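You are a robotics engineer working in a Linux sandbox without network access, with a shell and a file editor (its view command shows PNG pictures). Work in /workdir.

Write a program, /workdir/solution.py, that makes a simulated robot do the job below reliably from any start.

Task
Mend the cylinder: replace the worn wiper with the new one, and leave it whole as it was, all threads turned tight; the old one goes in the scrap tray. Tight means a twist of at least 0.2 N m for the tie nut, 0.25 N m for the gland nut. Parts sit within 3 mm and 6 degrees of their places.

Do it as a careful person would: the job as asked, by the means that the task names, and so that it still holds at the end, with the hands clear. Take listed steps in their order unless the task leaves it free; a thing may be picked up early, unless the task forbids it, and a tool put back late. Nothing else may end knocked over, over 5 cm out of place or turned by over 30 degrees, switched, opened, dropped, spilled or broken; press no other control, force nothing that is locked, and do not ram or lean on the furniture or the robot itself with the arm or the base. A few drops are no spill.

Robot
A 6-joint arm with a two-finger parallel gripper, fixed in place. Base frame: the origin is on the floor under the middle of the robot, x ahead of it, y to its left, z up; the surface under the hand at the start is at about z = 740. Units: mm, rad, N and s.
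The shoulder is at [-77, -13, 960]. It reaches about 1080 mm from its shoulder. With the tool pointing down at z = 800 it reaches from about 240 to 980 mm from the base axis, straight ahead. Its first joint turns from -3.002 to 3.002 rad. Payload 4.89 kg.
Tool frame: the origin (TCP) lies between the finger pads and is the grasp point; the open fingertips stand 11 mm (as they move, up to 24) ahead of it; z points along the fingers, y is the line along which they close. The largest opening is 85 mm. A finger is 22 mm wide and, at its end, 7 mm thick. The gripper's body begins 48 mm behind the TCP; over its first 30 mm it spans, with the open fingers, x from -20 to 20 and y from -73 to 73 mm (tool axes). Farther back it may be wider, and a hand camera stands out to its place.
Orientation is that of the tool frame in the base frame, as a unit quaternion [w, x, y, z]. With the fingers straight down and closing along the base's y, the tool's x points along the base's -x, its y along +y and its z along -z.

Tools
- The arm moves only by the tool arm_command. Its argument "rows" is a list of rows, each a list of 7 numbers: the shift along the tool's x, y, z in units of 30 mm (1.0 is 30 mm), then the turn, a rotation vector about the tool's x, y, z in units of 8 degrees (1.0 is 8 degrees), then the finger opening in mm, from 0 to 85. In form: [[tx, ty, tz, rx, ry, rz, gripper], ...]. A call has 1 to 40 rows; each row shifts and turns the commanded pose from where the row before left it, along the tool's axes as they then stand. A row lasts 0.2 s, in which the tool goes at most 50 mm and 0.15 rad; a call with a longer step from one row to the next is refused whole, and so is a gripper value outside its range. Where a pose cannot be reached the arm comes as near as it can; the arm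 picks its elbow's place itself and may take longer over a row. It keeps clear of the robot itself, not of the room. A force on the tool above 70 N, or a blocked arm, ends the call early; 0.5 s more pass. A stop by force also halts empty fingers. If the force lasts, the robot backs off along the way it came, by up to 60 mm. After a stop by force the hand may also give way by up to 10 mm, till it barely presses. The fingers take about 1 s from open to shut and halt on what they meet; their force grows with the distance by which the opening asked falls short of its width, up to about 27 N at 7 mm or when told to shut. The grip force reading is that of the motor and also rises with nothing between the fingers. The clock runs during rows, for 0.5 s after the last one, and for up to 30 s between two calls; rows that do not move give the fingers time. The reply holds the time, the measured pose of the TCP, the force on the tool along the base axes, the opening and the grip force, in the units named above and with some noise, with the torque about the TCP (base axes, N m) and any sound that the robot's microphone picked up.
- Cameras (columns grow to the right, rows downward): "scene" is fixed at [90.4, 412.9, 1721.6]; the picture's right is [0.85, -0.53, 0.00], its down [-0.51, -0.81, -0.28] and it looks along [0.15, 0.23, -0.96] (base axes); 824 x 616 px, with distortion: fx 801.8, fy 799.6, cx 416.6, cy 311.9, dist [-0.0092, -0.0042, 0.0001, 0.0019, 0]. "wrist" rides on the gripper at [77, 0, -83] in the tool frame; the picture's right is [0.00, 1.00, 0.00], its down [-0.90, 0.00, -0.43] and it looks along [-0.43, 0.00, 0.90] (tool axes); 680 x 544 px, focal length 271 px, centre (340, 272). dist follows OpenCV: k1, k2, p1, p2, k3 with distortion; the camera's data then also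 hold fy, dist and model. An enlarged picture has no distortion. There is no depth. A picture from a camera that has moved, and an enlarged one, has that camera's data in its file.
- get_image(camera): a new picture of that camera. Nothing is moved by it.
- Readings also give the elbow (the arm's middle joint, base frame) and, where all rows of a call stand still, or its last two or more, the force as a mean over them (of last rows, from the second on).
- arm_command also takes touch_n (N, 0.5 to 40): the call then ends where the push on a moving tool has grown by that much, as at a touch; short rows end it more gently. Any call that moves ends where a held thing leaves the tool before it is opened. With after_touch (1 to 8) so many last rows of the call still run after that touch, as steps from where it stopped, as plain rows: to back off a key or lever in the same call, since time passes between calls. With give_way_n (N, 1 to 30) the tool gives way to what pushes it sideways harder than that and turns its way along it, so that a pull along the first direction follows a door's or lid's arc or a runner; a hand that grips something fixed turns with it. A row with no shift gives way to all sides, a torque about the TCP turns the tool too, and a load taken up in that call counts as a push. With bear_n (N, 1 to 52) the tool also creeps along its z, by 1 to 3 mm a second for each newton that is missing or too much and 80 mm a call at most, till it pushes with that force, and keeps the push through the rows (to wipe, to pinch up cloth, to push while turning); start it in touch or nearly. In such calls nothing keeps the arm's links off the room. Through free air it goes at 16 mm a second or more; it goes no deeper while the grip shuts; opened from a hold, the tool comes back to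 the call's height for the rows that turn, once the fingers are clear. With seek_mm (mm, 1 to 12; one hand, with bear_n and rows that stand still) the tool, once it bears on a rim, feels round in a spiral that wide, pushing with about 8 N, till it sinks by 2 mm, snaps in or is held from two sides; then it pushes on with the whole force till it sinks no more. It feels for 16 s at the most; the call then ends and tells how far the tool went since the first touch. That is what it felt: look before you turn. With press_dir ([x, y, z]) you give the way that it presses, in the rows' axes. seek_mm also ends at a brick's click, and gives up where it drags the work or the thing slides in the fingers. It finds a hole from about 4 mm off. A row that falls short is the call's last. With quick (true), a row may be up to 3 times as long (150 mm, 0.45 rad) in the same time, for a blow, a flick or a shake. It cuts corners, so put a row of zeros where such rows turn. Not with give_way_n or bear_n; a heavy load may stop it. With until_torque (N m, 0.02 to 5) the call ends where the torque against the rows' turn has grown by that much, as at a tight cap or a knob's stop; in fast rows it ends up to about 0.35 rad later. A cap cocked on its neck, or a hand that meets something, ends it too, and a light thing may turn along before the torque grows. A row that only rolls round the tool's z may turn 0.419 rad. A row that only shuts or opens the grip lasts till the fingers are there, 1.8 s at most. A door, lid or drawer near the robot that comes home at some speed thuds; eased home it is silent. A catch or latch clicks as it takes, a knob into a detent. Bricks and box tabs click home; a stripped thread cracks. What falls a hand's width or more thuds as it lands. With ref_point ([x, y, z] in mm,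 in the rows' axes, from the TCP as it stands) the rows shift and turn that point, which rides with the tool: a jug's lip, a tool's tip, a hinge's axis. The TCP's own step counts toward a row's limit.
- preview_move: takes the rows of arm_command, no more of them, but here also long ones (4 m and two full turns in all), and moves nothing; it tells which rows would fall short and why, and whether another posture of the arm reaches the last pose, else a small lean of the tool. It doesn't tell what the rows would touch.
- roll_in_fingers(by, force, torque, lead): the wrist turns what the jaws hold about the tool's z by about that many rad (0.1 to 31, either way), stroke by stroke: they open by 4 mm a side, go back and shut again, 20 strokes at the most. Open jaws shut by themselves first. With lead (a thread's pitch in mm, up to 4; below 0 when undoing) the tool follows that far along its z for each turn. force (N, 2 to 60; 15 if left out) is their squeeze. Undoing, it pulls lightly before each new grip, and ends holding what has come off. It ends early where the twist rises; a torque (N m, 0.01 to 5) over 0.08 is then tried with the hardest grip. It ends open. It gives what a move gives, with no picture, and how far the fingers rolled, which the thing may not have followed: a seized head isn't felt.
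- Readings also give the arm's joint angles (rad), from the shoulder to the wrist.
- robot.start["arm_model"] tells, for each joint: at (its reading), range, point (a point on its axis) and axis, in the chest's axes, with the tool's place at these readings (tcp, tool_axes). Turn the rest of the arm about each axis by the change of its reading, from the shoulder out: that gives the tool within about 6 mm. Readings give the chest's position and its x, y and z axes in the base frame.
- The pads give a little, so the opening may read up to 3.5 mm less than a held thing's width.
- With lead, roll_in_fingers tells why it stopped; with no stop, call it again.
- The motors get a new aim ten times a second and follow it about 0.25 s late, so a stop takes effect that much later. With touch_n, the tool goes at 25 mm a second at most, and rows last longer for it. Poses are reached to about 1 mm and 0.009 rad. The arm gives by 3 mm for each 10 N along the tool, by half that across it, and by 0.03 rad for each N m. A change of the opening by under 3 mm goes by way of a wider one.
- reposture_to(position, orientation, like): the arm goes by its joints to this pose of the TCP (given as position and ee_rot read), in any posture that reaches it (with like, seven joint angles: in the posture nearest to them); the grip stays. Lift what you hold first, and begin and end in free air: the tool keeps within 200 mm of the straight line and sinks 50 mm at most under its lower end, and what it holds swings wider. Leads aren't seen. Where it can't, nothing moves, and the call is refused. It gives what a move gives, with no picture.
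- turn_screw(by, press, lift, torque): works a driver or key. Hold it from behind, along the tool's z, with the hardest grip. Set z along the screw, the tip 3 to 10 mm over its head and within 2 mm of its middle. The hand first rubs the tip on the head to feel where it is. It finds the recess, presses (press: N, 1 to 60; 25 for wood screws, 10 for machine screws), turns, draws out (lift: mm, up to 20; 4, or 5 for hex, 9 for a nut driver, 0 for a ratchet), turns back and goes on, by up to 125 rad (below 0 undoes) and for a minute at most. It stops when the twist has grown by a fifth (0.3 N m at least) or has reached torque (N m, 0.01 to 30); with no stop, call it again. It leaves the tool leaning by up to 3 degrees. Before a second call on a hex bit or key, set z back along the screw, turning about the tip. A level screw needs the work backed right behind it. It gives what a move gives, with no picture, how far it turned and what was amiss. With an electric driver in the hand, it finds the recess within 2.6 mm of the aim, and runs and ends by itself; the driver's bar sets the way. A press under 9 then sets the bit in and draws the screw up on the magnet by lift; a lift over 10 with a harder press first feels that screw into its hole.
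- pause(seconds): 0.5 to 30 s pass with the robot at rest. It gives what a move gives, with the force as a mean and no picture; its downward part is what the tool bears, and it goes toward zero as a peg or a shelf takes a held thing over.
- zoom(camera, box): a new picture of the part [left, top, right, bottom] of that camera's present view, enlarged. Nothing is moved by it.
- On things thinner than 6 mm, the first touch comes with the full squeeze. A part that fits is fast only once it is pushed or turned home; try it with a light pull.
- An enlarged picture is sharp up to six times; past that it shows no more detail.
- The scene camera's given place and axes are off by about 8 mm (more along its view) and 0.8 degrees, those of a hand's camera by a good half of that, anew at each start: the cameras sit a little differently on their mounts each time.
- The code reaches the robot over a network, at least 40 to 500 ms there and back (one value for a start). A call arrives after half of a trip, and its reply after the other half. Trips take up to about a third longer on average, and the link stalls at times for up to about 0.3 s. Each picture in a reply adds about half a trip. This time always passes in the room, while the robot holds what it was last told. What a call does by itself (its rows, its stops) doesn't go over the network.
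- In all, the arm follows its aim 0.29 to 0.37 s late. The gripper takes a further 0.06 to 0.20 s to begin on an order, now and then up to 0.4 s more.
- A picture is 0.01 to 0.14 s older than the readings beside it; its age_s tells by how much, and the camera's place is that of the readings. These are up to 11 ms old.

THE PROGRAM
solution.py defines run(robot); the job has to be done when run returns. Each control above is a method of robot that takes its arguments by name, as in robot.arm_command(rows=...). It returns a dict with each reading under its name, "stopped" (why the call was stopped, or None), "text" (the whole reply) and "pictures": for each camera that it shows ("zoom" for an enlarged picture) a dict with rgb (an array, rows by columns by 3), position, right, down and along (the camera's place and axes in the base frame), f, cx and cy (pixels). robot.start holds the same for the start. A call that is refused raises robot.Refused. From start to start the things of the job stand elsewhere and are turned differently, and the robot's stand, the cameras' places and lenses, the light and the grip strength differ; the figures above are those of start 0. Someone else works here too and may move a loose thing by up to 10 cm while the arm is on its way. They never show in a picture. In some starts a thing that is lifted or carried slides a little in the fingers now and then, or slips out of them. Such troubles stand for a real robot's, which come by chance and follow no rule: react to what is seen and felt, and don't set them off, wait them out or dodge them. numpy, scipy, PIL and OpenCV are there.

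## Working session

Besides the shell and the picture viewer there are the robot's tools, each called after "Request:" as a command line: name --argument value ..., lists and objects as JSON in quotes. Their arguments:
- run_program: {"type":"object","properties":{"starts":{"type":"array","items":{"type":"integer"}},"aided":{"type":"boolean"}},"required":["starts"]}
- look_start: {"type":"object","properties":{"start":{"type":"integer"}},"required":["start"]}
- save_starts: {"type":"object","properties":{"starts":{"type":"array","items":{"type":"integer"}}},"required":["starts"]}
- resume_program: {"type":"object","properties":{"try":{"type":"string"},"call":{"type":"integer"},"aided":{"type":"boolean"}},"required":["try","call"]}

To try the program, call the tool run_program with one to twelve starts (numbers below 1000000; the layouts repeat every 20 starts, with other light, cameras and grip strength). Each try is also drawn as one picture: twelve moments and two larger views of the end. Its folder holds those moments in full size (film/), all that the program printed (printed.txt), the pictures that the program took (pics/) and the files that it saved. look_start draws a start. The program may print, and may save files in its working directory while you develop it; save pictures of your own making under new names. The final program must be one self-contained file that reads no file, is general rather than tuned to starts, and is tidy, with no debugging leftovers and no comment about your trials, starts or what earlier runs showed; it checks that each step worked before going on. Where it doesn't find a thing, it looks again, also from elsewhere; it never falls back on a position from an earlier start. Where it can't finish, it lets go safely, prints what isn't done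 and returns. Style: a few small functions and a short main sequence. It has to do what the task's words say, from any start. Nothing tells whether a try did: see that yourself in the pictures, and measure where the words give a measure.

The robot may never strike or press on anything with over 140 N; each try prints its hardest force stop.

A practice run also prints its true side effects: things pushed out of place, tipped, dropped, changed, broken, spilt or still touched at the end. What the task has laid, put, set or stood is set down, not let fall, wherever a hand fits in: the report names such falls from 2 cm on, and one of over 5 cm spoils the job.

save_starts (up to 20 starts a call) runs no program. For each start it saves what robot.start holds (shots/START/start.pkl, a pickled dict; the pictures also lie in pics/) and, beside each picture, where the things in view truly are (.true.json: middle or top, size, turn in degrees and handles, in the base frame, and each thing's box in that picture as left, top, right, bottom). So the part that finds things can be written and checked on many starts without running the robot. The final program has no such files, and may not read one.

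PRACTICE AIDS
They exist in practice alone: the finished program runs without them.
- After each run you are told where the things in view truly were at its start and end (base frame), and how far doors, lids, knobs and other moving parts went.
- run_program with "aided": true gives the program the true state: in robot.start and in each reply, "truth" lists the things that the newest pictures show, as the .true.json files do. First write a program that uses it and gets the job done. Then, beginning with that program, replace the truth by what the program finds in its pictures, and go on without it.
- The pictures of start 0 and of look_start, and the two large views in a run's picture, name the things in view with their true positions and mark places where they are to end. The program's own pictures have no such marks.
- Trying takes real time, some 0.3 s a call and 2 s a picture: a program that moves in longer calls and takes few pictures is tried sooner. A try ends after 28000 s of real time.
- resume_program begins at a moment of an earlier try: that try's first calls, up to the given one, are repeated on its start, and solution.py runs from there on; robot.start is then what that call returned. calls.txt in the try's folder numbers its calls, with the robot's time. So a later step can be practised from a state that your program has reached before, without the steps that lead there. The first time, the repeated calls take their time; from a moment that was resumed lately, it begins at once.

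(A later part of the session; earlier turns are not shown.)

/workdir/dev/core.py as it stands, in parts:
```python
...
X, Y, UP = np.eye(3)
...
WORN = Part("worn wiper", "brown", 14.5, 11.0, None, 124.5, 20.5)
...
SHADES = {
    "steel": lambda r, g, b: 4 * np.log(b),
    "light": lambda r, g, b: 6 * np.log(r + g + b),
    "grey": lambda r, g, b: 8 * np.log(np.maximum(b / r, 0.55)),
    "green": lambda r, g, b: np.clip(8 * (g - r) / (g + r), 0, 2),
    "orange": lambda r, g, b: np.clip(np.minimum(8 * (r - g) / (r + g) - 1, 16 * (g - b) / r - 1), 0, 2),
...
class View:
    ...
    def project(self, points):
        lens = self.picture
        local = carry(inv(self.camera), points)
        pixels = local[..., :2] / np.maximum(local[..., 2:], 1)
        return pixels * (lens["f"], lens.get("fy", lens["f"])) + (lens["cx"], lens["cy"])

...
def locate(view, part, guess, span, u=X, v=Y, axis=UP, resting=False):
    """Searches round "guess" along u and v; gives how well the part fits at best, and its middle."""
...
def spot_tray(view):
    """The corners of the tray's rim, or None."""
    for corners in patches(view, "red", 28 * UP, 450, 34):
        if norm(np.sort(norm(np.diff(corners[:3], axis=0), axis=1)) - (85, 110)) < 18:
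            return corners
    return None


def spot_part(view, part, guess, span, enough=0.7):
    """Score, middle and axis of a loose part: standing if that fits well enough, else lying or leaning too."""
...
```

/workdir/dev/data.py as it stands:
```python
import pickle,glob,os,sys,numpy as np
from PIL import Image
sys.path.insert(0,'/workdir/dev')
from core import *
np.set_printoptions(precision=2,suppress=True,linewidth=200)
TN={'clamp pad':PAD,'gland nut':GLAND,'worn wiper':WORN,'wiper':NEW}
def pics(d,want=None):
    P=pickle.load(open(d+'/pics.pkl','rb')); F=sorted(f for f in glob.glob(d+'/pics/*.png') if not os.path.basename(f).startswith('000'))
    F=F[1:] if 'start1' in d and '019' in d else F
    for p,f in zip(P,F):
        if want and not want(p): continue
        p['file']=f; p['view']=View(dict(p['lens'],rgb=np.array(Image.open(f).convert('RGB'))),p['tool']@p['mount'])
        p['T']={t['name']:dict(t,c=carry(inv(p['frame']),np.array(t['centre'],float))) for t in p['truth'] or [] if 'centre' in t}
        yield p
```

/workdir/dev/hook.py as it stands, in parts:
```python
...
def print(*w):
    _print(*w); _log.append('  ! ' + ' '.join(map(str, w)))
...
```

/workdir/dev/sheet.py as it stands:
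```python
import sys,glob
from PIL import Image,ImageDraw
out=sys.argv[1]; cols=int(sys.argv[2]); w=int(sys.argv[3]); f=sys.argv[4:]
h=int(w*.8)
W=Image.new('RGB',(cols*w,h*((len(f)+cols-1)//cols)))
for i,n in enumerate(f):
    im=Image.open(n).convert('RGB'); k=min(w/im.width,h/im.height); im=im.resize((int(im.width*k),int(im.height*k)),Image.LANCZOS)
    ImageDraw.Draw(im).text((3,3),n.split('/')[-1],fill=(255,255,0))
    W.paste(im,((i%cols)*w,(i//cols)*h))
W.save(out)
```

Request:
run_program --starts '[40,43,64,70,73,76,77,79]' --aided true

```text
start 40: the program ran to its end; ended at 858 s after 507 calls; force stops 0; side effects: none; picture: runs/026_start40/film.png
truly, at the start (base frame, mm): cylinder barrel middle [280.0, 670.0, 793.0], turned 0.0 degrees; piston rod middle [280.0, 670.0, 835.0], turned 0.0 degrees; cylinder head middle [297.0, 670.0, 834.0], turned 0.0 degrees; wiper middle [113.0, 683.0, 745.0], turned 27.0 degrees; tie nut middle [241.0, 631.0, 844.0], turned 0.0 degrees; tie nut middle [241.0, 709.0, 844.0], turned 0.0 degrees; tie nut middle [319.0, 631.0, 844.0], turned 0.0 degrees; tie nut middle [319.0, 709.0, 844.0], turned 0.0 degrees; port cap middle [204.0, 670.0, 776.0], turned 0.0 degrees; port cap middle [356.0, 670.0, 847.0], turned 0.0 degrees; gland nut middle [280.0, 670.0, 859.0], turned 0.0 degrees; clamp pad middle [280.0, 670.0, 896.0], turned 0.0 degrees; scrap top [318.0, 519.0, 744.0], turned 47.0 degrees; leaflet middle [133.0, 888.0, 873.0], turned -3.0 degrees
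truly, at the end (base frame, mm): piston rod middle [280.0, 670.0, 835.0], turned 0.0 degrees; cylinder head middle [297.0, 670.0, 834.0], turned 0.0 degrees; tie nut middle [241.0, 631.0, 844.0], turned -18.0 degrees; tie nut middle [241.0, 709.0, 844.0], turned -14.0 degrees; tie nut middle [319.0, 631.0, 844.0], turned -25.0 degrees; tie nut middle [319.0, 709.0, 844.0], turned -22.0 degrees; port cap middle [204.0, 670.0, 776.0], turned 0.0 degrees; port cap middle [356.0, 670.0, 847.0], turned 0.0 degrees; gland nut middle [280.0, 670.0, 859.0], turned 54.0 degrees; clamp pad middle [280.0, 670.0, 896.0], turned -20.0 degrees; worn wiper middle [318.0, 518.0, 749.0], turned -20.0 degrees; scrap top [318.0, 519.0, 744.0], turned 47.0 degrees; scrap tray middle [318.0, 519.0, 754.0], turned 47.0 degrees; leaflet middle [133.0, 888.0, 873.0], turned -3.0 degrees
DROP gland nut [-164. -131.   61.]
Mishap: the gland nut left the fingers.
Mishap: the fingers did not shut on the gland nut.
DROP gland nut [-164. -130.   64.]
Mishap: the gland nut left the fingers.
DROP worn wiper [  32. -129.  231.]
Mishap: the worn wiper left the fingers.
The cylinder is mended.
clock 857.5 calls 507

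start 43: the program ran to its end; ended at 1004 s after 537 calls; force stops 0; side effects: none; picture: runs/026_start43/film.png
truly, at the start (base frame, mm): cylinder barrel middle [778.0, 311.0, 793.0], turned -45.0 degrees; piston rod middle [778.0, 311.0, 835.0], turned -45.0 degrees; cylinder head middle [790.0, 299.0, 834.0], turned -45.0 degrees; wiper middle [622.0, 447.0, 745.0], turned 61.0 degrees; tie nut middle [723.0, 311.0, 844.0], turned -45.0 degrees; tie nut middle [778.0, 366.0, 844.0], turned -45.0 degrees; tie nut middle [778.0, 256.0, 844.0], turned -45.0 degrees; tie nut middle [833.0, 311.0, 844.0], turned -45.0 degrees; port cap middle [724.0, 365.0, 776.0], turned -45.0 degrees; port cap middle [832.0, 258.0, 847.0], turned -45.0 degrees; gland nut middle [778.0, 311.0, 859.0], turned -45.0 degrees; clamp pad middle [778.0, 311.0, 896.0], turned -45.0 degrees; scrap top [935.0, 231.0, 744.0], turned 155.0 degrees
truly, at the end (base frame, mm): cylinder barrel middle [778.0, 311.0, 793.0], turned -45.0 degrees; piston rod middle [778.0, 311.0, 835.0], turned -45.0 degrees; cylinder head middle [790.0, 299.0, 834.0], turned -45.0 degrees; tie nut middle [723.0, 311.0, 844.0], turned -61.0 degrees; tie nut middle [778.0, 366.0, 844.0], turned -55.0 degrees; tie nut middle [778.0, 256.0, 844.0], turned -68.0 degrees; tie nut middle [833.0, 311.0, 844.0], turned -68.0 degrees; port cap middle [724.0, 365.0, 776.0], turned -45.0 degrees; port cap middle [832.0, 258.0, 847.0], turned -45.0 degrees; gland nut middle [778.0, 311.0, 859.0], turned 12.0 degrees; clamp pad middle [778.0, 311.0, 896.0], turned -20.0 degrees; worn wiper middle [934.0, 230.0, 749.0], turned -3.0 degrees; scrap top [935.0, 231.0, 744.0], turned 155.0 degrees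; scrap tray middle [935.0, 231.0, 754.0], turned 155.0 degrees; leaflet middle [867.0, 564.0, 873.0], turned -43.0 degrees
DROP worn wiper [   1. -171.  325.]
Mishap: the worn wiper left the fingers.
Mishap: the hand met something on its way down.
Mishap: the hand met something on its way down.
DROP new wiper [ -6.  -1. 215.]
Mishap: the new wiper left the fingers.
DROP new wiper [117. -95. 217.]
Mishap: the new wiper left the fingers.
The cylinder is mended.
clock 1003.7 calls 537

start 64: the program ran to its end; ended at 685 s after 369 calls; force stops 0; side effects: none; picture: runs/026_start64/film.png
truly, at the start (base frame, mm): cylinder barrel middle [707.0, 382.0, 793.0], turned -45.0 degrees; piston rod middle [707.0, 382.0, 835.0], turned -45.0 degrees; cylinder head middle [719.0, 370.0, 834.0], turned -45.0 degrees; wiper middle [773.0, 495.0, 745.0], turned 159.0 degrees; tie nut middle [652.0, 382.0, 844.0], turned -45.0 degrees; tie nut middle [707.0, 437.0, 844.0], turned -45.0 degrees; tie nut middle [707.0, 327.0, 844.0], turned -45.0 degrees; tie nut middle [762.0, 382.0, 844.0], turned -45.0 degrees; port cap middle [653.0, 436.0, 776.0], turned -45.0 degrees; port cap middle [761.0, 328.0, 847.0], turned -45.0 degrees; gland nut middle [707.0, 382.0, 859.0], turned -45.0 degrees; clamp pad middle [707.0, 382.0, 896.0], turned -45.0 degrees; scrap top [587.0, 308.0, 744.0], turned -56.0 degrees; scrap tray middle [587.0, 308.0, 754.0], turned -56.0 degrees
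truly, at the end (base frame, mm): piston rod middle [707.0, 382.0, 835.0], turned -45.0 degrees; cylinder head middle [719.0, 370.0, 834.0], turned -45.0 degrees; gland bush middle [707.0, 382.0, 847.0], turned -45.0 degrees; wiper middle [731.0, 421.0, 842.0], turned -174.0 degrees; tie nut middle [652.0, 382.0, 844.0], turned -59.0 degrees; tie nut middle [707.0, 437.0, 844.0], turned -55.0 degrees; tie nut middle [707.0, 327.0, 844.0], turned -72.0 degrees; tie nut middle [762.0, 382.0, 844.0], turned -72.0 degrees; port cap middle [653.0, 436.0, 776.0], turned -45.0 degrees; port cap middle [761.0, 328.0, 847.0], turned -45.0 degrees; gland nut middle [502.0, 401.0, 756.0], turned 21.0 degrees; clamp pad middle [677.0, 226.0, 748.0], turned -45.0 degrees; worn wiper middle [587.0, 308.0, 749.0], turned -47.0 degrees; scrap top [587.0, 308.0, 744.0], turned -56.0 degrees; scrap tray middle [587.0, 308.0, 754.0], turned -56.0 degrees; leaflet middle [875.0, 588.0, 873.0], turned -45.0 degrees
DROP new wiper [ -1.   4. 215.]
Mishap: the new wiper left the fingers.
Mishap: the hand met something on its way down.
Mishap: the hand met something on its way down.
Mishap: the hand met something on its way down.
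Mishap: the hand met something on its way down.
Mishap: the hand met something on its way down.
Mishap: the hand met something on its way down.
Mishap: the hand met something on its way down.
Not done: fit the new wiper, screw on the gland nut, fit the clamp pad.
clock 684.8 calls 369

start 70: the program ran to its end; ended at 732 s after 448 calls; force stops 0; side effects: none; picture: runs/026_start70/film.png
truly, at the start (base frame, mm): cylinder barrel middle [707.0, 241.0, 793.0], turned -45.0 degrees; piston rod middle [707.0, 241.0, 835.0], turned -45.0 degrees; cylinder head middle [719.0, 229.0, 834.0], turned -45.0 degrees; wiper middle [829.0, 109.0, 745.0], turned 167.0 degrees; tie nut middle [652.0, 241.0, 844.0], turned -45.0 degrees; tie nut middle [707.0, 296.0, 844.0], turned -45.0 degrees; tie nut middle [707.0, 185.0, 844.0], turned -45.0 degrees; tie nut middle [762.0, 241.0, 844.0], turned -45.0 degrees; port cap middle [653.0, 294.0, 776.0], turned -45.0 degrees; port cap middle [761.0, 187.0, 847.0], turned -45.0 degrees; gland nut middle [707.0, 241.0, 859.0], turned -45.0 degrees; clamp pad middle [707.0, 241.0, 896.0], turned -45.0 degrees; scrap top [652.0, 118.0, 744.0], turned -77.0 degrees
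truly, at the end (base frame, mm): cylinder head middle [719.0, 229.0, 834.0], turned -45.0 degrees; tie nut middle [652.0, 241.0, 844.0], turned -62.0 degrees; tie nut middle [707.0, 296.0, 844.0], turned -62.0 degrees; tie nut middle [707.0, 185.0, 844.0], turned -69.0 degrees; tie nut middle [762.0, 241.0, 844.0], turned -72.0 degrees; port cap middle [653.0, 294.0, 776.0], turned -45.0 degrees; port cap middle [761.0, 187.0, 847.0], turned -45.0 degrees; gland nut middle [707.0, 241.0, 859.0], turned 18.0 degrees; clamp pad middle [707.0, 240.0, 896.0], turned -48.0 degrees; worn wiper middle [446.0, 317.0, 745.0], turned 120.0 degrees; scrap top [652.0, 118.0, 744.0], turned -77.0 degrees; scrap tray middle [652.0, 118.0, 754.0], turned -77.0 degrees; leaflet middle [806.0, 448.0, 873.0], turned -34.0 degrees
DROP clamp pad [ -1.  -0. 198.]
Mishap: the clamp pad left the fingers.
DROP worn wiper [  47. -126.   85.]
Mishap: the worn wiper left the fingers.
The cylinder is mended.
clock 731.5 calls 448

start 73: the program ran to its end; ended at 1058 s after 544 calls; force stops 0; side effects: cy worn on the floor; cy worn was dropped, not set down; picture: runs/026_start73/film.png
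truly, at the start (base frame, mm): cylinder barrel middle [601.0, 417.0, 793.0], turned -45.0 degrees; piston rod middle [601.0, 417.0, 835.0], turned -45.0 degrees; cylinder head middle [613.0, 405.0, 834.0], turned -45.0 degrees; wiper middle [502.0, 525.0, 745.0], turned 91.0 degrees; tie nut middle [546.0, 417.0, 844.0], turned -45.0 degrees; tie nut middle [601.0, 472.0, 844.0], turned -45.0 degrees; tie nut middle [601.0, 362.0, 844.0], turned -45.0 degrees; tie nut middle [656.0, 417.0, 844.0], turned -45.0 degrees; port cap middle [547.0, 471.0, 776.0], turned -45.0 degrees; port cap middle [655.0, 363.0, 847.0], turned -45.0 degrees; gland nut middle [601.0, 417.0, 859.0], turned -45.0 degrees; clamp pad middle [601.0, 417.0, 896.0], turned -45.0 degrees; scrap top [764.0, 297.0, 744.0], turned -45.0 degrees
truly, at the end (base frame, mm): piston rod middle [601.0, 417.0, 835.0], turned -44.0 degrees; cylinder head middle [613.0, 405.0, 834.0], turned -45.0 degrees; tie nut middle [546.0, 417.0, 844.0], turned -65.0 degrees; tie nut middle [601.0, 472.0, 844.0], turned -55.0 degrees; tie nut middle [601.0, 362.0, 844.0], turned -66.0 degrees; tie nut middle [656.0, 417.0, 844.0], turned -69.0 degrees; port cap middle [547.0, 471.0, 776.0], turned -45.0 degrees; port cap middle [655.0, 363.0, 847.0], turned -45.0 degrees; gland nut middle [601.0, 417.0, 859.0], turned -9.0 degrees; clamp pad middle [601.0, 417.0, 896.0], turned -47.0 degrees; scrap top [764.0, 297.0, 744.0], turned -45.0 degrees; leaflet middle [794.0, 528.0, 873.0], turned -50.0 degrees; scrap tray middle [764.0, 297.0, 754.0], turned -45.0 degrees
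DROP worn wiper [  1. -22. 325.]
Mishap: the worn wiper left the fingers.
Mishap: the hand met something on its way down.
Mishap: the hand met something on its way down.
Mishap: the hand met something on its way down.
Mishap: the fingers did not shut on the new wiper.
Mishap: the gland nut left the fingers.
The cylinder is mended.
clock 1057.7 calls 544

start 76: the program ran to its end; ended at 711 s after 303 calls; force stops 0; side effects: cy worn was dropped, not set down; picture: runs/026_start76/film.png
truly, at the start (base frame, mm): piston rod middle [720.0, -230.0, 835.0], turned -90.0 degrees; cylinder head middle [720.0, -247.0, 834.0], turned -90.0 degrees; wiper middle [798.0, -332.0, 745.0], turned -58.0 degrees; tie nut middle [681.0, -191.0, 844.0], turned -90.0 degrees; tie nut middle [759.0, -191.0, 844.0], turned -90.0 degrees; tie nut middle [681.0, -269.0, 844.0], turned -90.0 degrees; tie nut middle [759.0, -269.0, 844.0], turned -90.0 degrees; port cap middle [720.0, -154.0, 776.0], turned -90.0 degrees; port cap middle [720.0, -306.0, 847.0], turned -90.0 degrees; gland nut middle [720.0, -230.0, 859.0], turned -90.0 degrees; clamp pad middle [720.0, -230.0, 896.0], turned -90.0 degrees; scrap top [650.0, -489.0, 744.0], turned 95.0 degrees; leaflet middle [942.0, -150.0, 873.0], turned -89.0 degrees
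truly, at the end (base frame, mm): piston rod middle [720.0, -230.0, 835.0], turned -90.0 degrees; cylinder head middle [720.0, -247.0, 834.0], turned -90.0 degrees; gland bush middle [720.0, -230.0, 847.0], turned -90.0 degrees; wiper middle [798.0, -332.0, 745.0], turned -58.0 degrees; tie nut middle [681.0, -191.0, 844.0], turned -90.0 degrees; tie nut middle [759.0, -191.0, 844.0], turned -90.0 degrees; tie nut middle [681.0, -269.0, 844.0], turned -90.0 degrees; tie nut middle [759.0, -269.0, 844.0], turned -90.0 degrees; port cap middle [720.0, -154.0, 776.0], turned -90.0 degrees; port cap middle [720.0, -306.0, 847.0], turned -90.0 degrees; gland nut middle [589.0, -155.0, 756.0], turned -18.0 degrees; clamp pad middle [589.0, -230.0, 748.0], turned -90.0 degrees; worn wiper middle [727.0, -260.0, 852.0], turned -26.0 degrees; scrap top [650.0, -489.0, 744.0], turned 95.0 degrees; leaflet middle [942.0, -150.0, 873.0], turned -89.0 degrees; scrap tray middle [650.0, -489.0, 754.0], turned 95.0 degrees
DROP worn wiper [ 93. -39. 283.]
Mishap: the worn wiper left the fingers.
Mishap: the hand met something on its way down.
Mishap: the hand met something on its way down.
Mishap: the hand met something on its way down.
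Mishap: the hand met something on its way down.
Mishap: the hand met something on its way down.
Mishap: the hand met something on its way down.
Mishap: the hand met something on its way down.
Not done: put the worn wiper in the scrap tray, tighten tie nut 1, tighten tie nut 2, tighten tie nut 3, tighten tie nut 4, fit the new wiper, screw on the gland nut, fit the clamp pad.
clock 710.8 calls 303

start 77: the program ran to its end; ended at 805 s after 445 calls; force stops 0; side effects: none; picture: runs/026_start77/film.png
truly, at the start (base frame, mm): cylinder barrel middle [230.0, 620.0, 793.0], turned 0.0 degrees; piston rod middle [230.0, 620.0, 835.0], turned 0.0 degrees; cylinder head middle [247.0, 620.0, 834.0], turned 0.0 degrees; wiper middle [370.0, 491.0, 745.0], turned -125.0 degrees; tie nut middle [191.0, 581.0, 844.0], turned 0.0 degrees; tie nut middle [191.0, 659.0, 844.0], turned 0.0 degrees; tie nut middle [269.0, 581.0, 844.0], turned 0.0 degrees; tie nut middle [269.0, 659.0, 844.0], turned 0.0 degrees; port cap middle [154.0, 620.0, 776.0], turned 0.0 degrees; port cap middle [306.0, 620.0, 847.0], turned 0.0 degrees; gland nut middle [230.0, 620.0, 859.0], turned 0.0 degrees; clamp pad middle [230.0, 620.0, 896.0], turned 0.0 degrees; scrap top [482.0, 581.0, 744.0], turned -133.0 degrees
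truly, at the end (base frame, mm): cylinder barrel middle [230.0, 620.0, 793.0], turned 0.0 degrees; piston rod middle [230.0, 620.0, 835.0], turned 1.0 degrees; cylinder head middle [247.0, 620.0, 834.0], turned 0.0 degrees; tie nut middle [191.0, 581.0, 844.0], turned -19.0 degrees; tie nut middle [191.0, 659.0, 844.0], turned -13.0 degrees; tie nut middle [269.0, 581.0, 844.0], turned -23.0 degrees; tie nut middle [269.0, 659.0, 844.0], turned -24.0 degrees; port cap middle [154.0, 620.0, 776.0], turned 0.0 degrees; port cap middle [306.0, 620.0, 847.0], turned 0.0 degrees; gland nut middle [230.0, 620.0, 859.0], turned 56.0 degrees; clamp pad middle [230.0, 620.0, 896.0], turned 1.0 degrees; worn wiper middle [482.0, 579.0, 749.0], turned 39.0 degrees; scrap top [482.0, 581.0, 744.0], turned -132.0 degrees; leaflet middle [282.0, 813.0, 873.0], turned 8.0 degrees; scrap tray middle [482.0, 581.0, 754.0], turned -132.0 degrees
DROP gland nut [ -77. -131.   71.]
Mishap: the gland nut left the fingers.
Mishap: the fingers did not shut on the gland nut.
The cylinder is mended.
clock 805.1 calls 445

start 79: the program ran to its end; ended at 878 s after 456 calls; force stops 0; side effects: none; picture: runs/026_start79/film.png
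truly, at the start (base frame, mm): cylinder barrel middle [707.0, 311.0, 793.0], turned -45.0 degrees; piston rod middle [707.0, 311.0, 835.0], turned -45.0 degrees; cylinder head middle [719.0, 299.0, 834.0], turned -45.0 degrees; wiper middle [588.0, 277.0, 745.0], turned 94.0 degrees; tie nut middle [652.0, 311.0, 844.0], turned -45.0 degrees; tie nut middle [707.0, 366.0, 844.0], turned -45.0 degrees; tie nut middle [707.0, 256.0, 844.0], turned -45.0 degrees; tie nut middle [762.0, 311.0, 844.0], turned -45.0 degrees; port cap middle [653.0, 365.0, 776.0], turned -45.0 degrees; port cap middle [761.0, 257.0, 847.0], turned -45.0 degrees; gland nut middle [707.0, 311.0, 859.0], turned -45.0 degrees; clamp pad middle [707.0, 311.0, 896.0], turned -45.0 degrees; scrap top [658.0, 134.0, 744.0], turned 54.0 degrees
truly, at the end (base frame, mm): cylinder head middle [719.0, 299.0, 834.0], turned -45.0 degrees; tie nut middle [652.0, 311.0, 844.0], turned -62.0 degrees; tie nut middle [707.0, 366.0, 844.0], turned -62.0 degrees; tie nut middle [707.0, 256.0, 844.0], turned -66.0 degrees; tie nut middle [762.0, 311.0, 844.0], turned -66.0 degrees; port cap middle [653.0, 365.0, 776.0], turned -45.0 degrees; port cap middle [761.0, 257.0, 847.0], turned -45.0 degrees; gland nut middle [707.0, 311.0, 859.0], turned 8.0 degrees; clamp pad middle [707.0, 311.0, 896.0], turned -57.0 degrees; worn wiper middle [656.0, 134.0, 749.0], turned -123.0 degrees; scrap top [658.0, 134.0, 744.0], turned 54.0 degrees; scrap tray middle [658.0, 134.0, 754.0], turned 54.0 degrees; leaflet middle [787.0, 548.0, 873.0], turned -48.0 degrees
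DROP gland nut [ -0.   0. 208.]
Mishap: the gland nut left the fingers.
DROP gland nut [-136. -131.   90.]
Mishap: the gland nut left the fingers.
DROP worn wiper [  0. -19. 314.]
Mishap: the worn wiper left the fingers.
The cylinder is mended.
clock 877.6 calls 456
```

```bash
cd /workdir; grep "in tray" runs/026*/log.txt | cut -c6-120; for s in 64 76 43; do echo $s; grep -A60 "DROP" runs/026_start$s/log.txt | grep "^  \|reach_for>_s.*stopped" | grep -v "T tie\|on rod\|spot\|Mishap" | cut -c1-120 | head -9; done; cd dev; cat > t20.py <<'E'
from data import *
fs=[]
for d,w in (('026_start70','in_tray'),('026_start73','in_tray'),('026_start77','in_tray')):
    p=list(pics('/workdir/runs/'+d,lambda p:w in p['who'] and 'outlooks' not in p['who']))[0]; v=p['view']
    t=spot_tray(v); x,y=v.project(t.mean(0)).astype(int); spot_part(v,WORN,t.mean(0),20,0)
    for k,im in enumerate((v.picture['rgb'],(v.shades['brown']*85).astype(np.uint8))):
        f='/workdir/v/b%s_%d.png'%(d[-2:],k); Image.fromarray(im).crop((x-100,y-80,x+100,y+80)).save(f); fs.append(f)
for d in ('026_start64','026_start76'): fs.append(list(pics('/workdir/runs/'+d,lambda p:'find_part' in p['who'] and p['kind']=='zoom'))[-1]['file'])
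os.system('python3 sheet.py /workdir/v/s.png 4 380 '+' '.join(fs))
E
python3 t20.py
```

```text
026_start40/log.txt:  # in tray 0.92489845 [  37.73 -149.88    5.5 ] [  37.88 -151.68   28.  ]
026_start43/log.txt:  # in tray 0.48850334 [117.    13.95  14.5 ] [167.41  52.9   28.  ]
026_start43/log.txt:  # in tray 0.49474525 [144.15   6.    14.5 ] [167.22  52.98  28.  ]
026_start43/log.txt:  # in tray 0.7653985 [167.93  55.77   5.5 ] [167.63  52.77  28.  ]
026_start64/log.txt:  # in tray 0.8121527 [ -32.77 -135.94    5.5 ] [ -31.87 -138.19   28.  ]
026_start70/log.txt:  # in tray 0.62750345 [  72.75 -167.1    14.5 ] [  47.3  -125.57   28.  ]
026_start73/log.txt:  # in tray 0.6075589 [240.9   8.1  14.5] [200.  29.  28.]
026_start73/log.txt:  # in tray 0.5405815 [241.35   8.1   14.5 ] [200.  29.  28.]
026_start73/log.txt:  # in tray 0.55497193 [240.9    7.95  14.5 ] [200.  29.  28.]
026_start73/log.txt:  # in tray 0.63691044 [241.05   7.65  14.5 ] [200.  29.  28.]
026_start76/log.txt:  # in tray 0.4438912 [ 295.35 -104.25   14.5 ] [258.88 -70.59  28.  ]
026_start76/log.txt:  # in tray 0.46160898 [ 228.  -109.8   14.5] [259.2 -70.6  28. ]
026_start76/log.txt:  # in tray 0.47094917 [ 295.35 -103.95   14.5 ] [259.12 -70.38  28.  ]
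026_start76/log.txt:  # in tray 0.44865012 [ 227.85 -109.8    14.5 ] [259.05 -70.58  28.  ]
026_start76/log.txt:  # in tray 0.45135334 [ 295.2 -104.7   14.5] [259.05 -71.13  28.  ]
026_start76/log.txt:  # in tray 0.4574809 [ 296.25 -104.7    14.5 ] [259.16 -70.71  28.  ]
026_start76/log.txt:  # in tray 0.45145205 [ 296.25 -104.1    14.5 ] [259.04 -70.5   28.  ]
026_start77/log.txt:  # in tray 0.78997254 [251.4  -40.05  13.35] [251.98 -39.57  28.  ]
026_start79/log.txt:  # in tray 0.7589027 [  88.2 -159.5    5.5] [  90. -161.   28.]
64
  ! DROP new wiper [ -1.   4. 215.]
  T wiper [-10.8  44.4 102.6] yaw -174.0 tilt 0 z [ 97. 108.] 
  # close 0.95830894 [-10.93  44.45 102.5 ] [0. 0. 1.]
273 489 pick_up>reach_for>_s p[-10.2  44.3 135.1] t2.21 z[4 2] F[ 0.8 -0.2  0.6] M[0.03, -0.01, -0.03] w39.9/1 stopped i
  # close 0.96211296 [-10.94  44.75 102.5 ] [0. 0. 1.]
288 518 pick_up>reach_for>_s p[-11.2  45.  135. ] t0.49 z[-1 -2] F[ 1.1 -0.2  0.3] M[0.02, -0.02, 0.02] w39.9/0 stopped 
  # close 0.96207315 [-10.72  44.45 102.5 ] [0. 0. 1.]
304 548 pick_up>reach_for>_s p[-11.2  44.3 135. ] t2.33 z[-2  0] F[ 0.1 -0.6  1.2] M[-0.01, 0.01, 0.0] w39.9/0 stopped i
76
  ! DROP worn wiper [ 93. -39. 283.]
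  T worn wiper [ 29.8   7.1 112.5] yaw -26.0 tilt 90 z [ 91. 132.] 
  # close 0.984818 [ 29.85   7.05 111.5 ] [-0.92  0.38  0.  ]
141 289 pick_up>reach_for>_s p[ 29.6   7.1 135. ] t-1.86 z[-1 -4] F[ 0.4 -0.5  1.4] M[-0.01, -0.01, -0.02] w40.6/0 stopp
  # in tray 0.4438912 [ 295.35 -104.25   14.5 ] [258.88 -70.59  28.  ]
  # close 0.98523474 [ 30.     6.75 111.5 ] [-0.92  0.38  0.  ]
165 353 pick_up>reach_for>_s p[ 30.1   7.5 135.1] t1.19 z[3 1] F[-0.   1.3  0.6] M[-0.03, -0.04, 0.0] w38.7/0 stopped in
  # in tray 0.46160898 [ 228.  -109.8   14.5] [259.2 -70.6  28. ]
43
  ! DROP worn wiper [   1. -171.  325.]
  T worn wiper [  22.1 -111.     5.1] yaw -62.0 tilt 180 z [ 0. 11.] 
  # close 0.9461008 [  22.22 -110.82    5.5 ] [0. 0. 1.]
155 289 pick_up>reach_for>_s p[  22.6 -111.4   39. ] t0.00 z[0 0] F[0.4 0.4 1. ] M[0.04, 0.02, -0.04] w39.9/0 stopped in
  # miss [ -6.5 -10.6   1.7]
  # in tray 0.48850334 [117.    13.95  14.5 ] [167.41  52.9   28.  ]
  # close 0.9814856 [  22.35 -110.75    5.5 ] [0. 0. 1.]
179 338 pick_up>reach_for>_s p[  23.1 -110.8   38.8] t-0.84 z[-4 -4] F[-0.2 -0.6  1. ] M[0.0, 0.03, -0.02] w39.9/1 stopp
  # miss [-3.4 -9.3  0.3]
```

View /workdir/v/s.png

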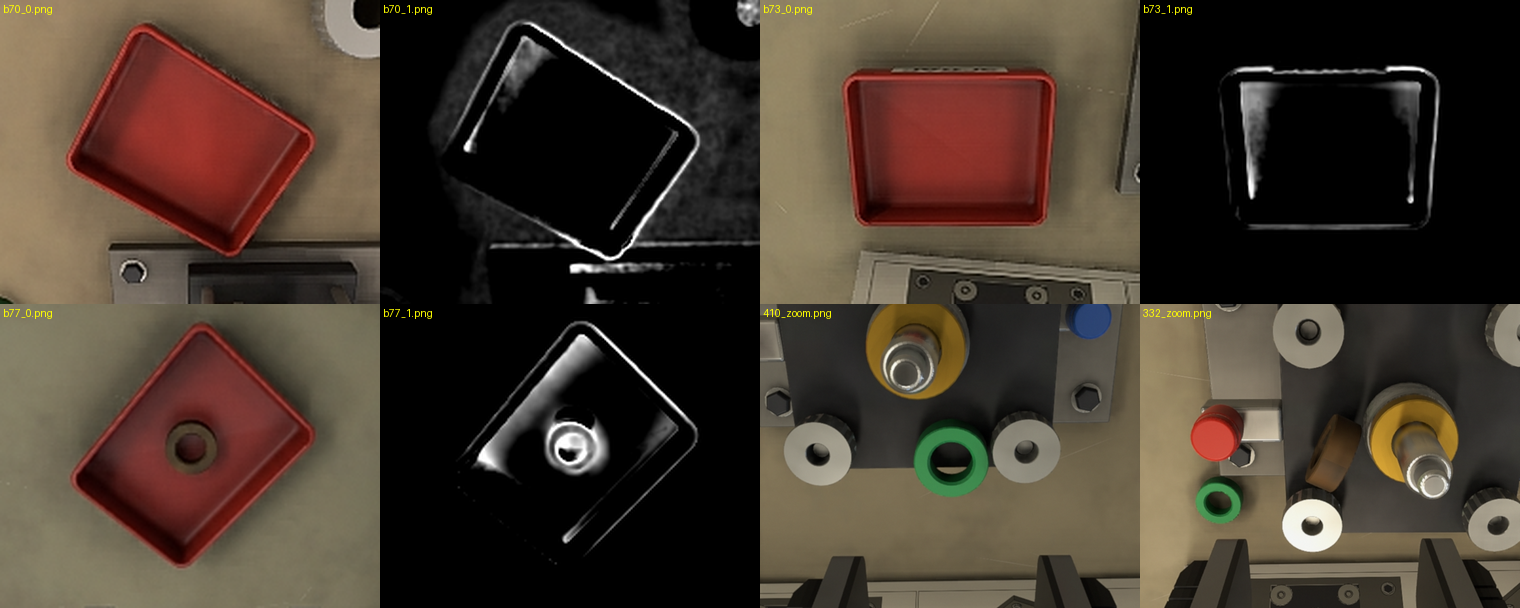

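```bash
cd /workdir; for d in runs/02[03456]_*; do awk -v d=${d#runs/} '/DROP/{skip=NR} /left the fingers/{ if (NR>skip+3) {print d, prev; want=1; nm=$4" "$5; sub(/^new /,"",nm)} } want && index($0,"T " nm){print "      " $0; want=0} {prev=$0}' $d/log.txt | sed 's/ z\[.*w/ w/' | cut -c1-110; done; grep -A90 "DROP worn" runs/026_start70/log.txt | grep "^  " | grep -v "T tie" | cut -c1-100 | head -24; cd dev; cat > t21.py <<'E'
from data import *
import core,multiprocessing as mp
old=SHADES['brown']
def mk(k,o): return lambda r,g,b: np.clip(np.minimum(old(r,g,b),k*(g-b)/r-o),0,3)
V={'old':old,'a':mk(25,2.5),'b':mk(25,3.5)}
def job(d):
    out=[]
    for p in pics(d,lambda p:('find_tray' in p['who'] and 'outlooks' not in p['who']) or 'on_rod' in p['who']):
        v=p['view']; T=p['T'].get('worn wiper')
        for k,f in V.items():
            SHADES['brown']=f; v.shades.pop('brown',None)
            if 'on_rod' in p['who']:
                s,m=locate(v,WORN,(WORN.seat+15)*UP,21,0*Y,UP); out.append((k,'rod',bool(T and norm(T['c'][:2])<3 and T['c'][2]<150),s))
            elif 'in_tray' in p['who'] and (t:=spot_tray(v)) is not None:
                s,m,a=spot_part(v,WORN,t.mean(0),60); out.append((k,'tray',bool(T and norm((T['c']-t.mean(0))[:2])<50 and T['c'][2]<40),s))
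    return out
if __name__=='__main__':
    cv2.setNumThreads(1)
    R=sum(mp.Pool(2).map(job,sorted(glob.glob('/workdir/runs/02[36]_*'))),[])
    for w in ('rod','tray'):
        for k in V: print(w,k,'yes',np.sort([r[3] for r in R if r[:3]==(k,w,True)])[:5],'no',np.sort([r[3] for r in R if r[:3]==(k,w,False)])[-5:])
E
OMP_NUM_THREADS=1 OPENBLAS_NUM_THREADS=1 timeout 560 python3 t21.py
```

```text
020_start13 114 217 remove>take p[  0.5  -0.1 181.6] t-2.03 w the measured on 
        T gland nut [  0.2  -0.3 125.8] yaw 127.0 tilt 0 z [109. 141.] 
020_start13 431 798 take>pick_up>rise p[  -0.1 -132.6  167.3] t-0.00 w the measured on 
        T clamp pad [  91.9 -142.1    8.8] yaw 151.0 tilt 180 z [ 0. 17.] 
023_start34 41 74 remove>park>hover p[  0.4 -89.5 231.1] t-0.00 w12.3/1  ['heard: thud']
        T clamp pad [   4.9 -325.    14.2] yaw 26.0 tilt 86 z [-6. 34.] 
024_start47 159 290 pick_up>rise>_s p[-179.1 -139.8  208.9] t0.01 w the measured on ['heard: thud']
        T gland nut [-228.7 -127.7   16.9] yaw 10.0 tilt 0 z [ 0. 32.] 
025_start45 50 78 park>hover>_s p[  1.2 -90.7 230.8] t0.00 w0.2/20  ['heard: thud']
        T clamp pad [ 63.9 -80.2  14.5] yaw -14.0 tilt 86 z [-6. 34.] 
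025_start58 411 638 pick_up>rise>_s p[  -0.3 -130.6  140.5] t-0.06 w the measured one 
        T clamp pad [  11.4 -127.5   14. ] yaw 23.0 tilt 86 z [-6. 34.] 
026_start73 429 850 pick_up>rise>_s p[ -75.4 -131.7  149.2] t0.01 w the measured one 
        T gland nut [ -87.7 -130.1   16. ] yaw 10.0 tilt 0 z [ 0. 32.] 
  ! DROP worn wiper [  47. -126.   85.]
  ! Mishap: the worn wiper left the fingers.
  T worn wiper [  46.  -127.1    8.8] yaw -94.0 tilt 0 z [ 4. 15.] 
  # on rod worn wiper 0.1856855 20.55
  # spot worn wiper 0.8693463 [  47.12 -127.3     5.5 ] [0. 0. 1.]
  # close 0.94327545 [  46.5  -125.85   10.49] [ 0.26 -0.26  0.93]
  T worn wiper [  47.4 -125.7  194.8] yaw -94.0 tilt 0 z [189. 200.] tool [ 0.1 -0.3 17.7]
  # in hand worn wiper [ 6.9   0.07 11.6 ] 0.795638
  T worn wiper [  0.1 -89.5 211.8] yaw -140.0 tilt 0 z [207. 218.] tool [ 0.2 -0.2 18.4]
  # free [-234. -132.    0.] 132.0
  T worn wiper [-234.  -130.7    4.8] yaw 119.0 tilt 0 z [ 0. 11.] 
  # spot worn wiper 0.87943095 [-235.26 -132.1     5.5 ] [0. 0. 1.]
  # close 0.96041745 [-234.06 -131.2     5.5 ] [0. 0. 1.]
  T worn wiper [-239.  -130.     4.8] yaw 120.0 tilt 0 z [ 0. 11.] 
  # on rod worn wiper 0.17692001 24.45
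  # in tray 0.62750345 [  72.75 -167.1    14.5 ] [  47.3  -125.57   28.  ]
rod old yes [0.07 0.07 0.08 0.08 0.08] no [0.35 0.35 0.37 0.38 0.38]
rod a yes [0.02 0.04 0.05 0.05 0.06] no [0.33 0.34 0.35 0.36 0.36]
rod b yes [0.02 0.03 0.03 0.03 0.03] no [0.27 0.28 0.29 0.29 0.3 ]
tray old yes [0.71 0.76 0.76 0.77 0.79] no [0.54 0.55 0.61 0.63 0.64]
tray a yes [0.78 0.83 0.85 0.85 0.85] no [0.41 0.41 0.42 0.46 0.48]
tray b yes [0.56 0.63 0.65 0.7  0.72] no [0.34 0.34 0.34 0.45 0.46]
```

```bash
cd /workdir; grep -A12 "close 0.96041745" runs/026_start70/log.txt | sed 's/ z\[.*F/ F/; s/M\[.*\] w/w/' | cut -c1-130; for s in 40 77 73; do grep -B9 -A6 "did not shut" runs/026_start$s/log.txt | grep "^  [T#] [^t]\|clasp" | sed 's/ z\[.*F/ F/; s/M\[.*\] w/w/' | cut -c1-110; done; cd dev; sed -i "s/out.append((k,'rod',bool(T and norm(T\['c'\]\[:2\])<3 and T\['c'\]\[2\]<150),s))/s0=s if k=='old' else s0; out.append((k,'rod',bool(s0>.55),s))/; s/elif 'in_tray' in p/elif 0 and 'in_tray' in p/; s/02\[36\]_/0[12][0346]_/" t21.py; sed -i "s/sorted(glob.glob('\/workdir\/runs\/0\[12\]\[0346\]_\*'))/sorted(glob.glob('\/workdir\/runs\/02[0346]_*'))/" t21.py; python3 t21.py | grep rod
```

```text
  # close 0.96041745 [-234.06 -131.2     5.5 ] [0. 0. 1.]
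184 314 reach_for>hover>_s p[-234.3 -130.8  215.6] t-0.00 F[0.2 0.5 1. ] w39.4/0  
185 315 reach_for>fingers>_s p[-234.3 -130.8  215.6] t-0.00 F[-0.1  0.1  0. ] w39.4/0  
186 322 pick_up>reach_for>_s p[-233.5 -131.5   65. ] t0.01 F[-0.4 -0.3  0.2] w39.4/0  
187 323 reach_for>settle>_s p[-234.3 -131.    66.1] t0.01 F[-0.6  0.6 -0.8] w39.4/0  
188 326 pick_up>reach_for>_s p[-234.1 -131.2   26.5] t-0.00 F[ 0.7 -0.6 -0.3] w39.4/0  
189 327 reach_for>settle>_s p[-234.  -131.3   26.7] t-0.00 F[ 0.1 -0.1 -0.2] w39.4/0  
190 328 clasp>fingers>_s p[-234.  -131.3   26.7] t-0.00 F[ 0.7  0.1 -0.3] w28.0/30  
191 331 pick_up>rise>_s p[-233.8 -131.1  213.1] t-0.00 F[-0.5  0.5 -0.4] w0.0/23 stopped in row 14: the held thing left the tool; 
192 333 release>fingers>_s p[-233.8 -131.1  213.1] t-0.00 F[ 0.9 -0.4 -0.2] w10.9/0  
193 336 on_rod>hover>_s p[  0.2  -0.1 214.4] t-0.00 F[ 0.5  0.2 -0.1] w10.9/0  
194 337 scrap>on_rod>look p[  0.1  -0.1 214.5] t-0.00 F[-0.1  0.6 -0.8] w10.9/0  
  T worn wiper [-239.  -130.     4.8] yaw 120.0 tilt 0 z [ 0. 11.] 
133 235 clasp>fingers>_s p[-162.7 -130.7   37. ] t0.02 F[ 0.3 -0.5  0.7] w0.1/36  
  T gland nut [-185.2  -60.9   16.2] yaw 71.0 tilt 0 z [ 0. 32.] 
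  # on rod gland nut 0.19451712 -11.70
136 252 clasp>fingers>_s p[ -98.2 -134.2   37.7] t-0.00 F[ 0.1 -0.3 -0.4] w0.3/16  
  T gland nut [-149.9  -96.3   15.9] yaw 71.0 tilt 0 z [ 0. 32.] 
  # on rod gland nut 0.18916373 -13.20
371 753 clasp>fingers>_s p[-145.8    6.6   26. ] t-0.63 F[-0.4  0.2 -0.4] w0.0/28  
  T wiper [-239.6  -14.6    5. ] yaw 87.0 tilt 0 z [ 0. 11.] 
  # on rod new wiper 0.006266355 9.60
rod old yes [0.56 0.58 0.67 0.69 0.69] no [0.38 0.41 0.43 0.43 0.54]
rod a yes [0.56 0.58 0.67 0.69 0.69] no [0.37 0.38 0.4  0.4  0.54]
rod b yes [0.56 0.58 0.68 0.69 0.69] no [0.3  0.32 0.32 0.33 0.54]
```

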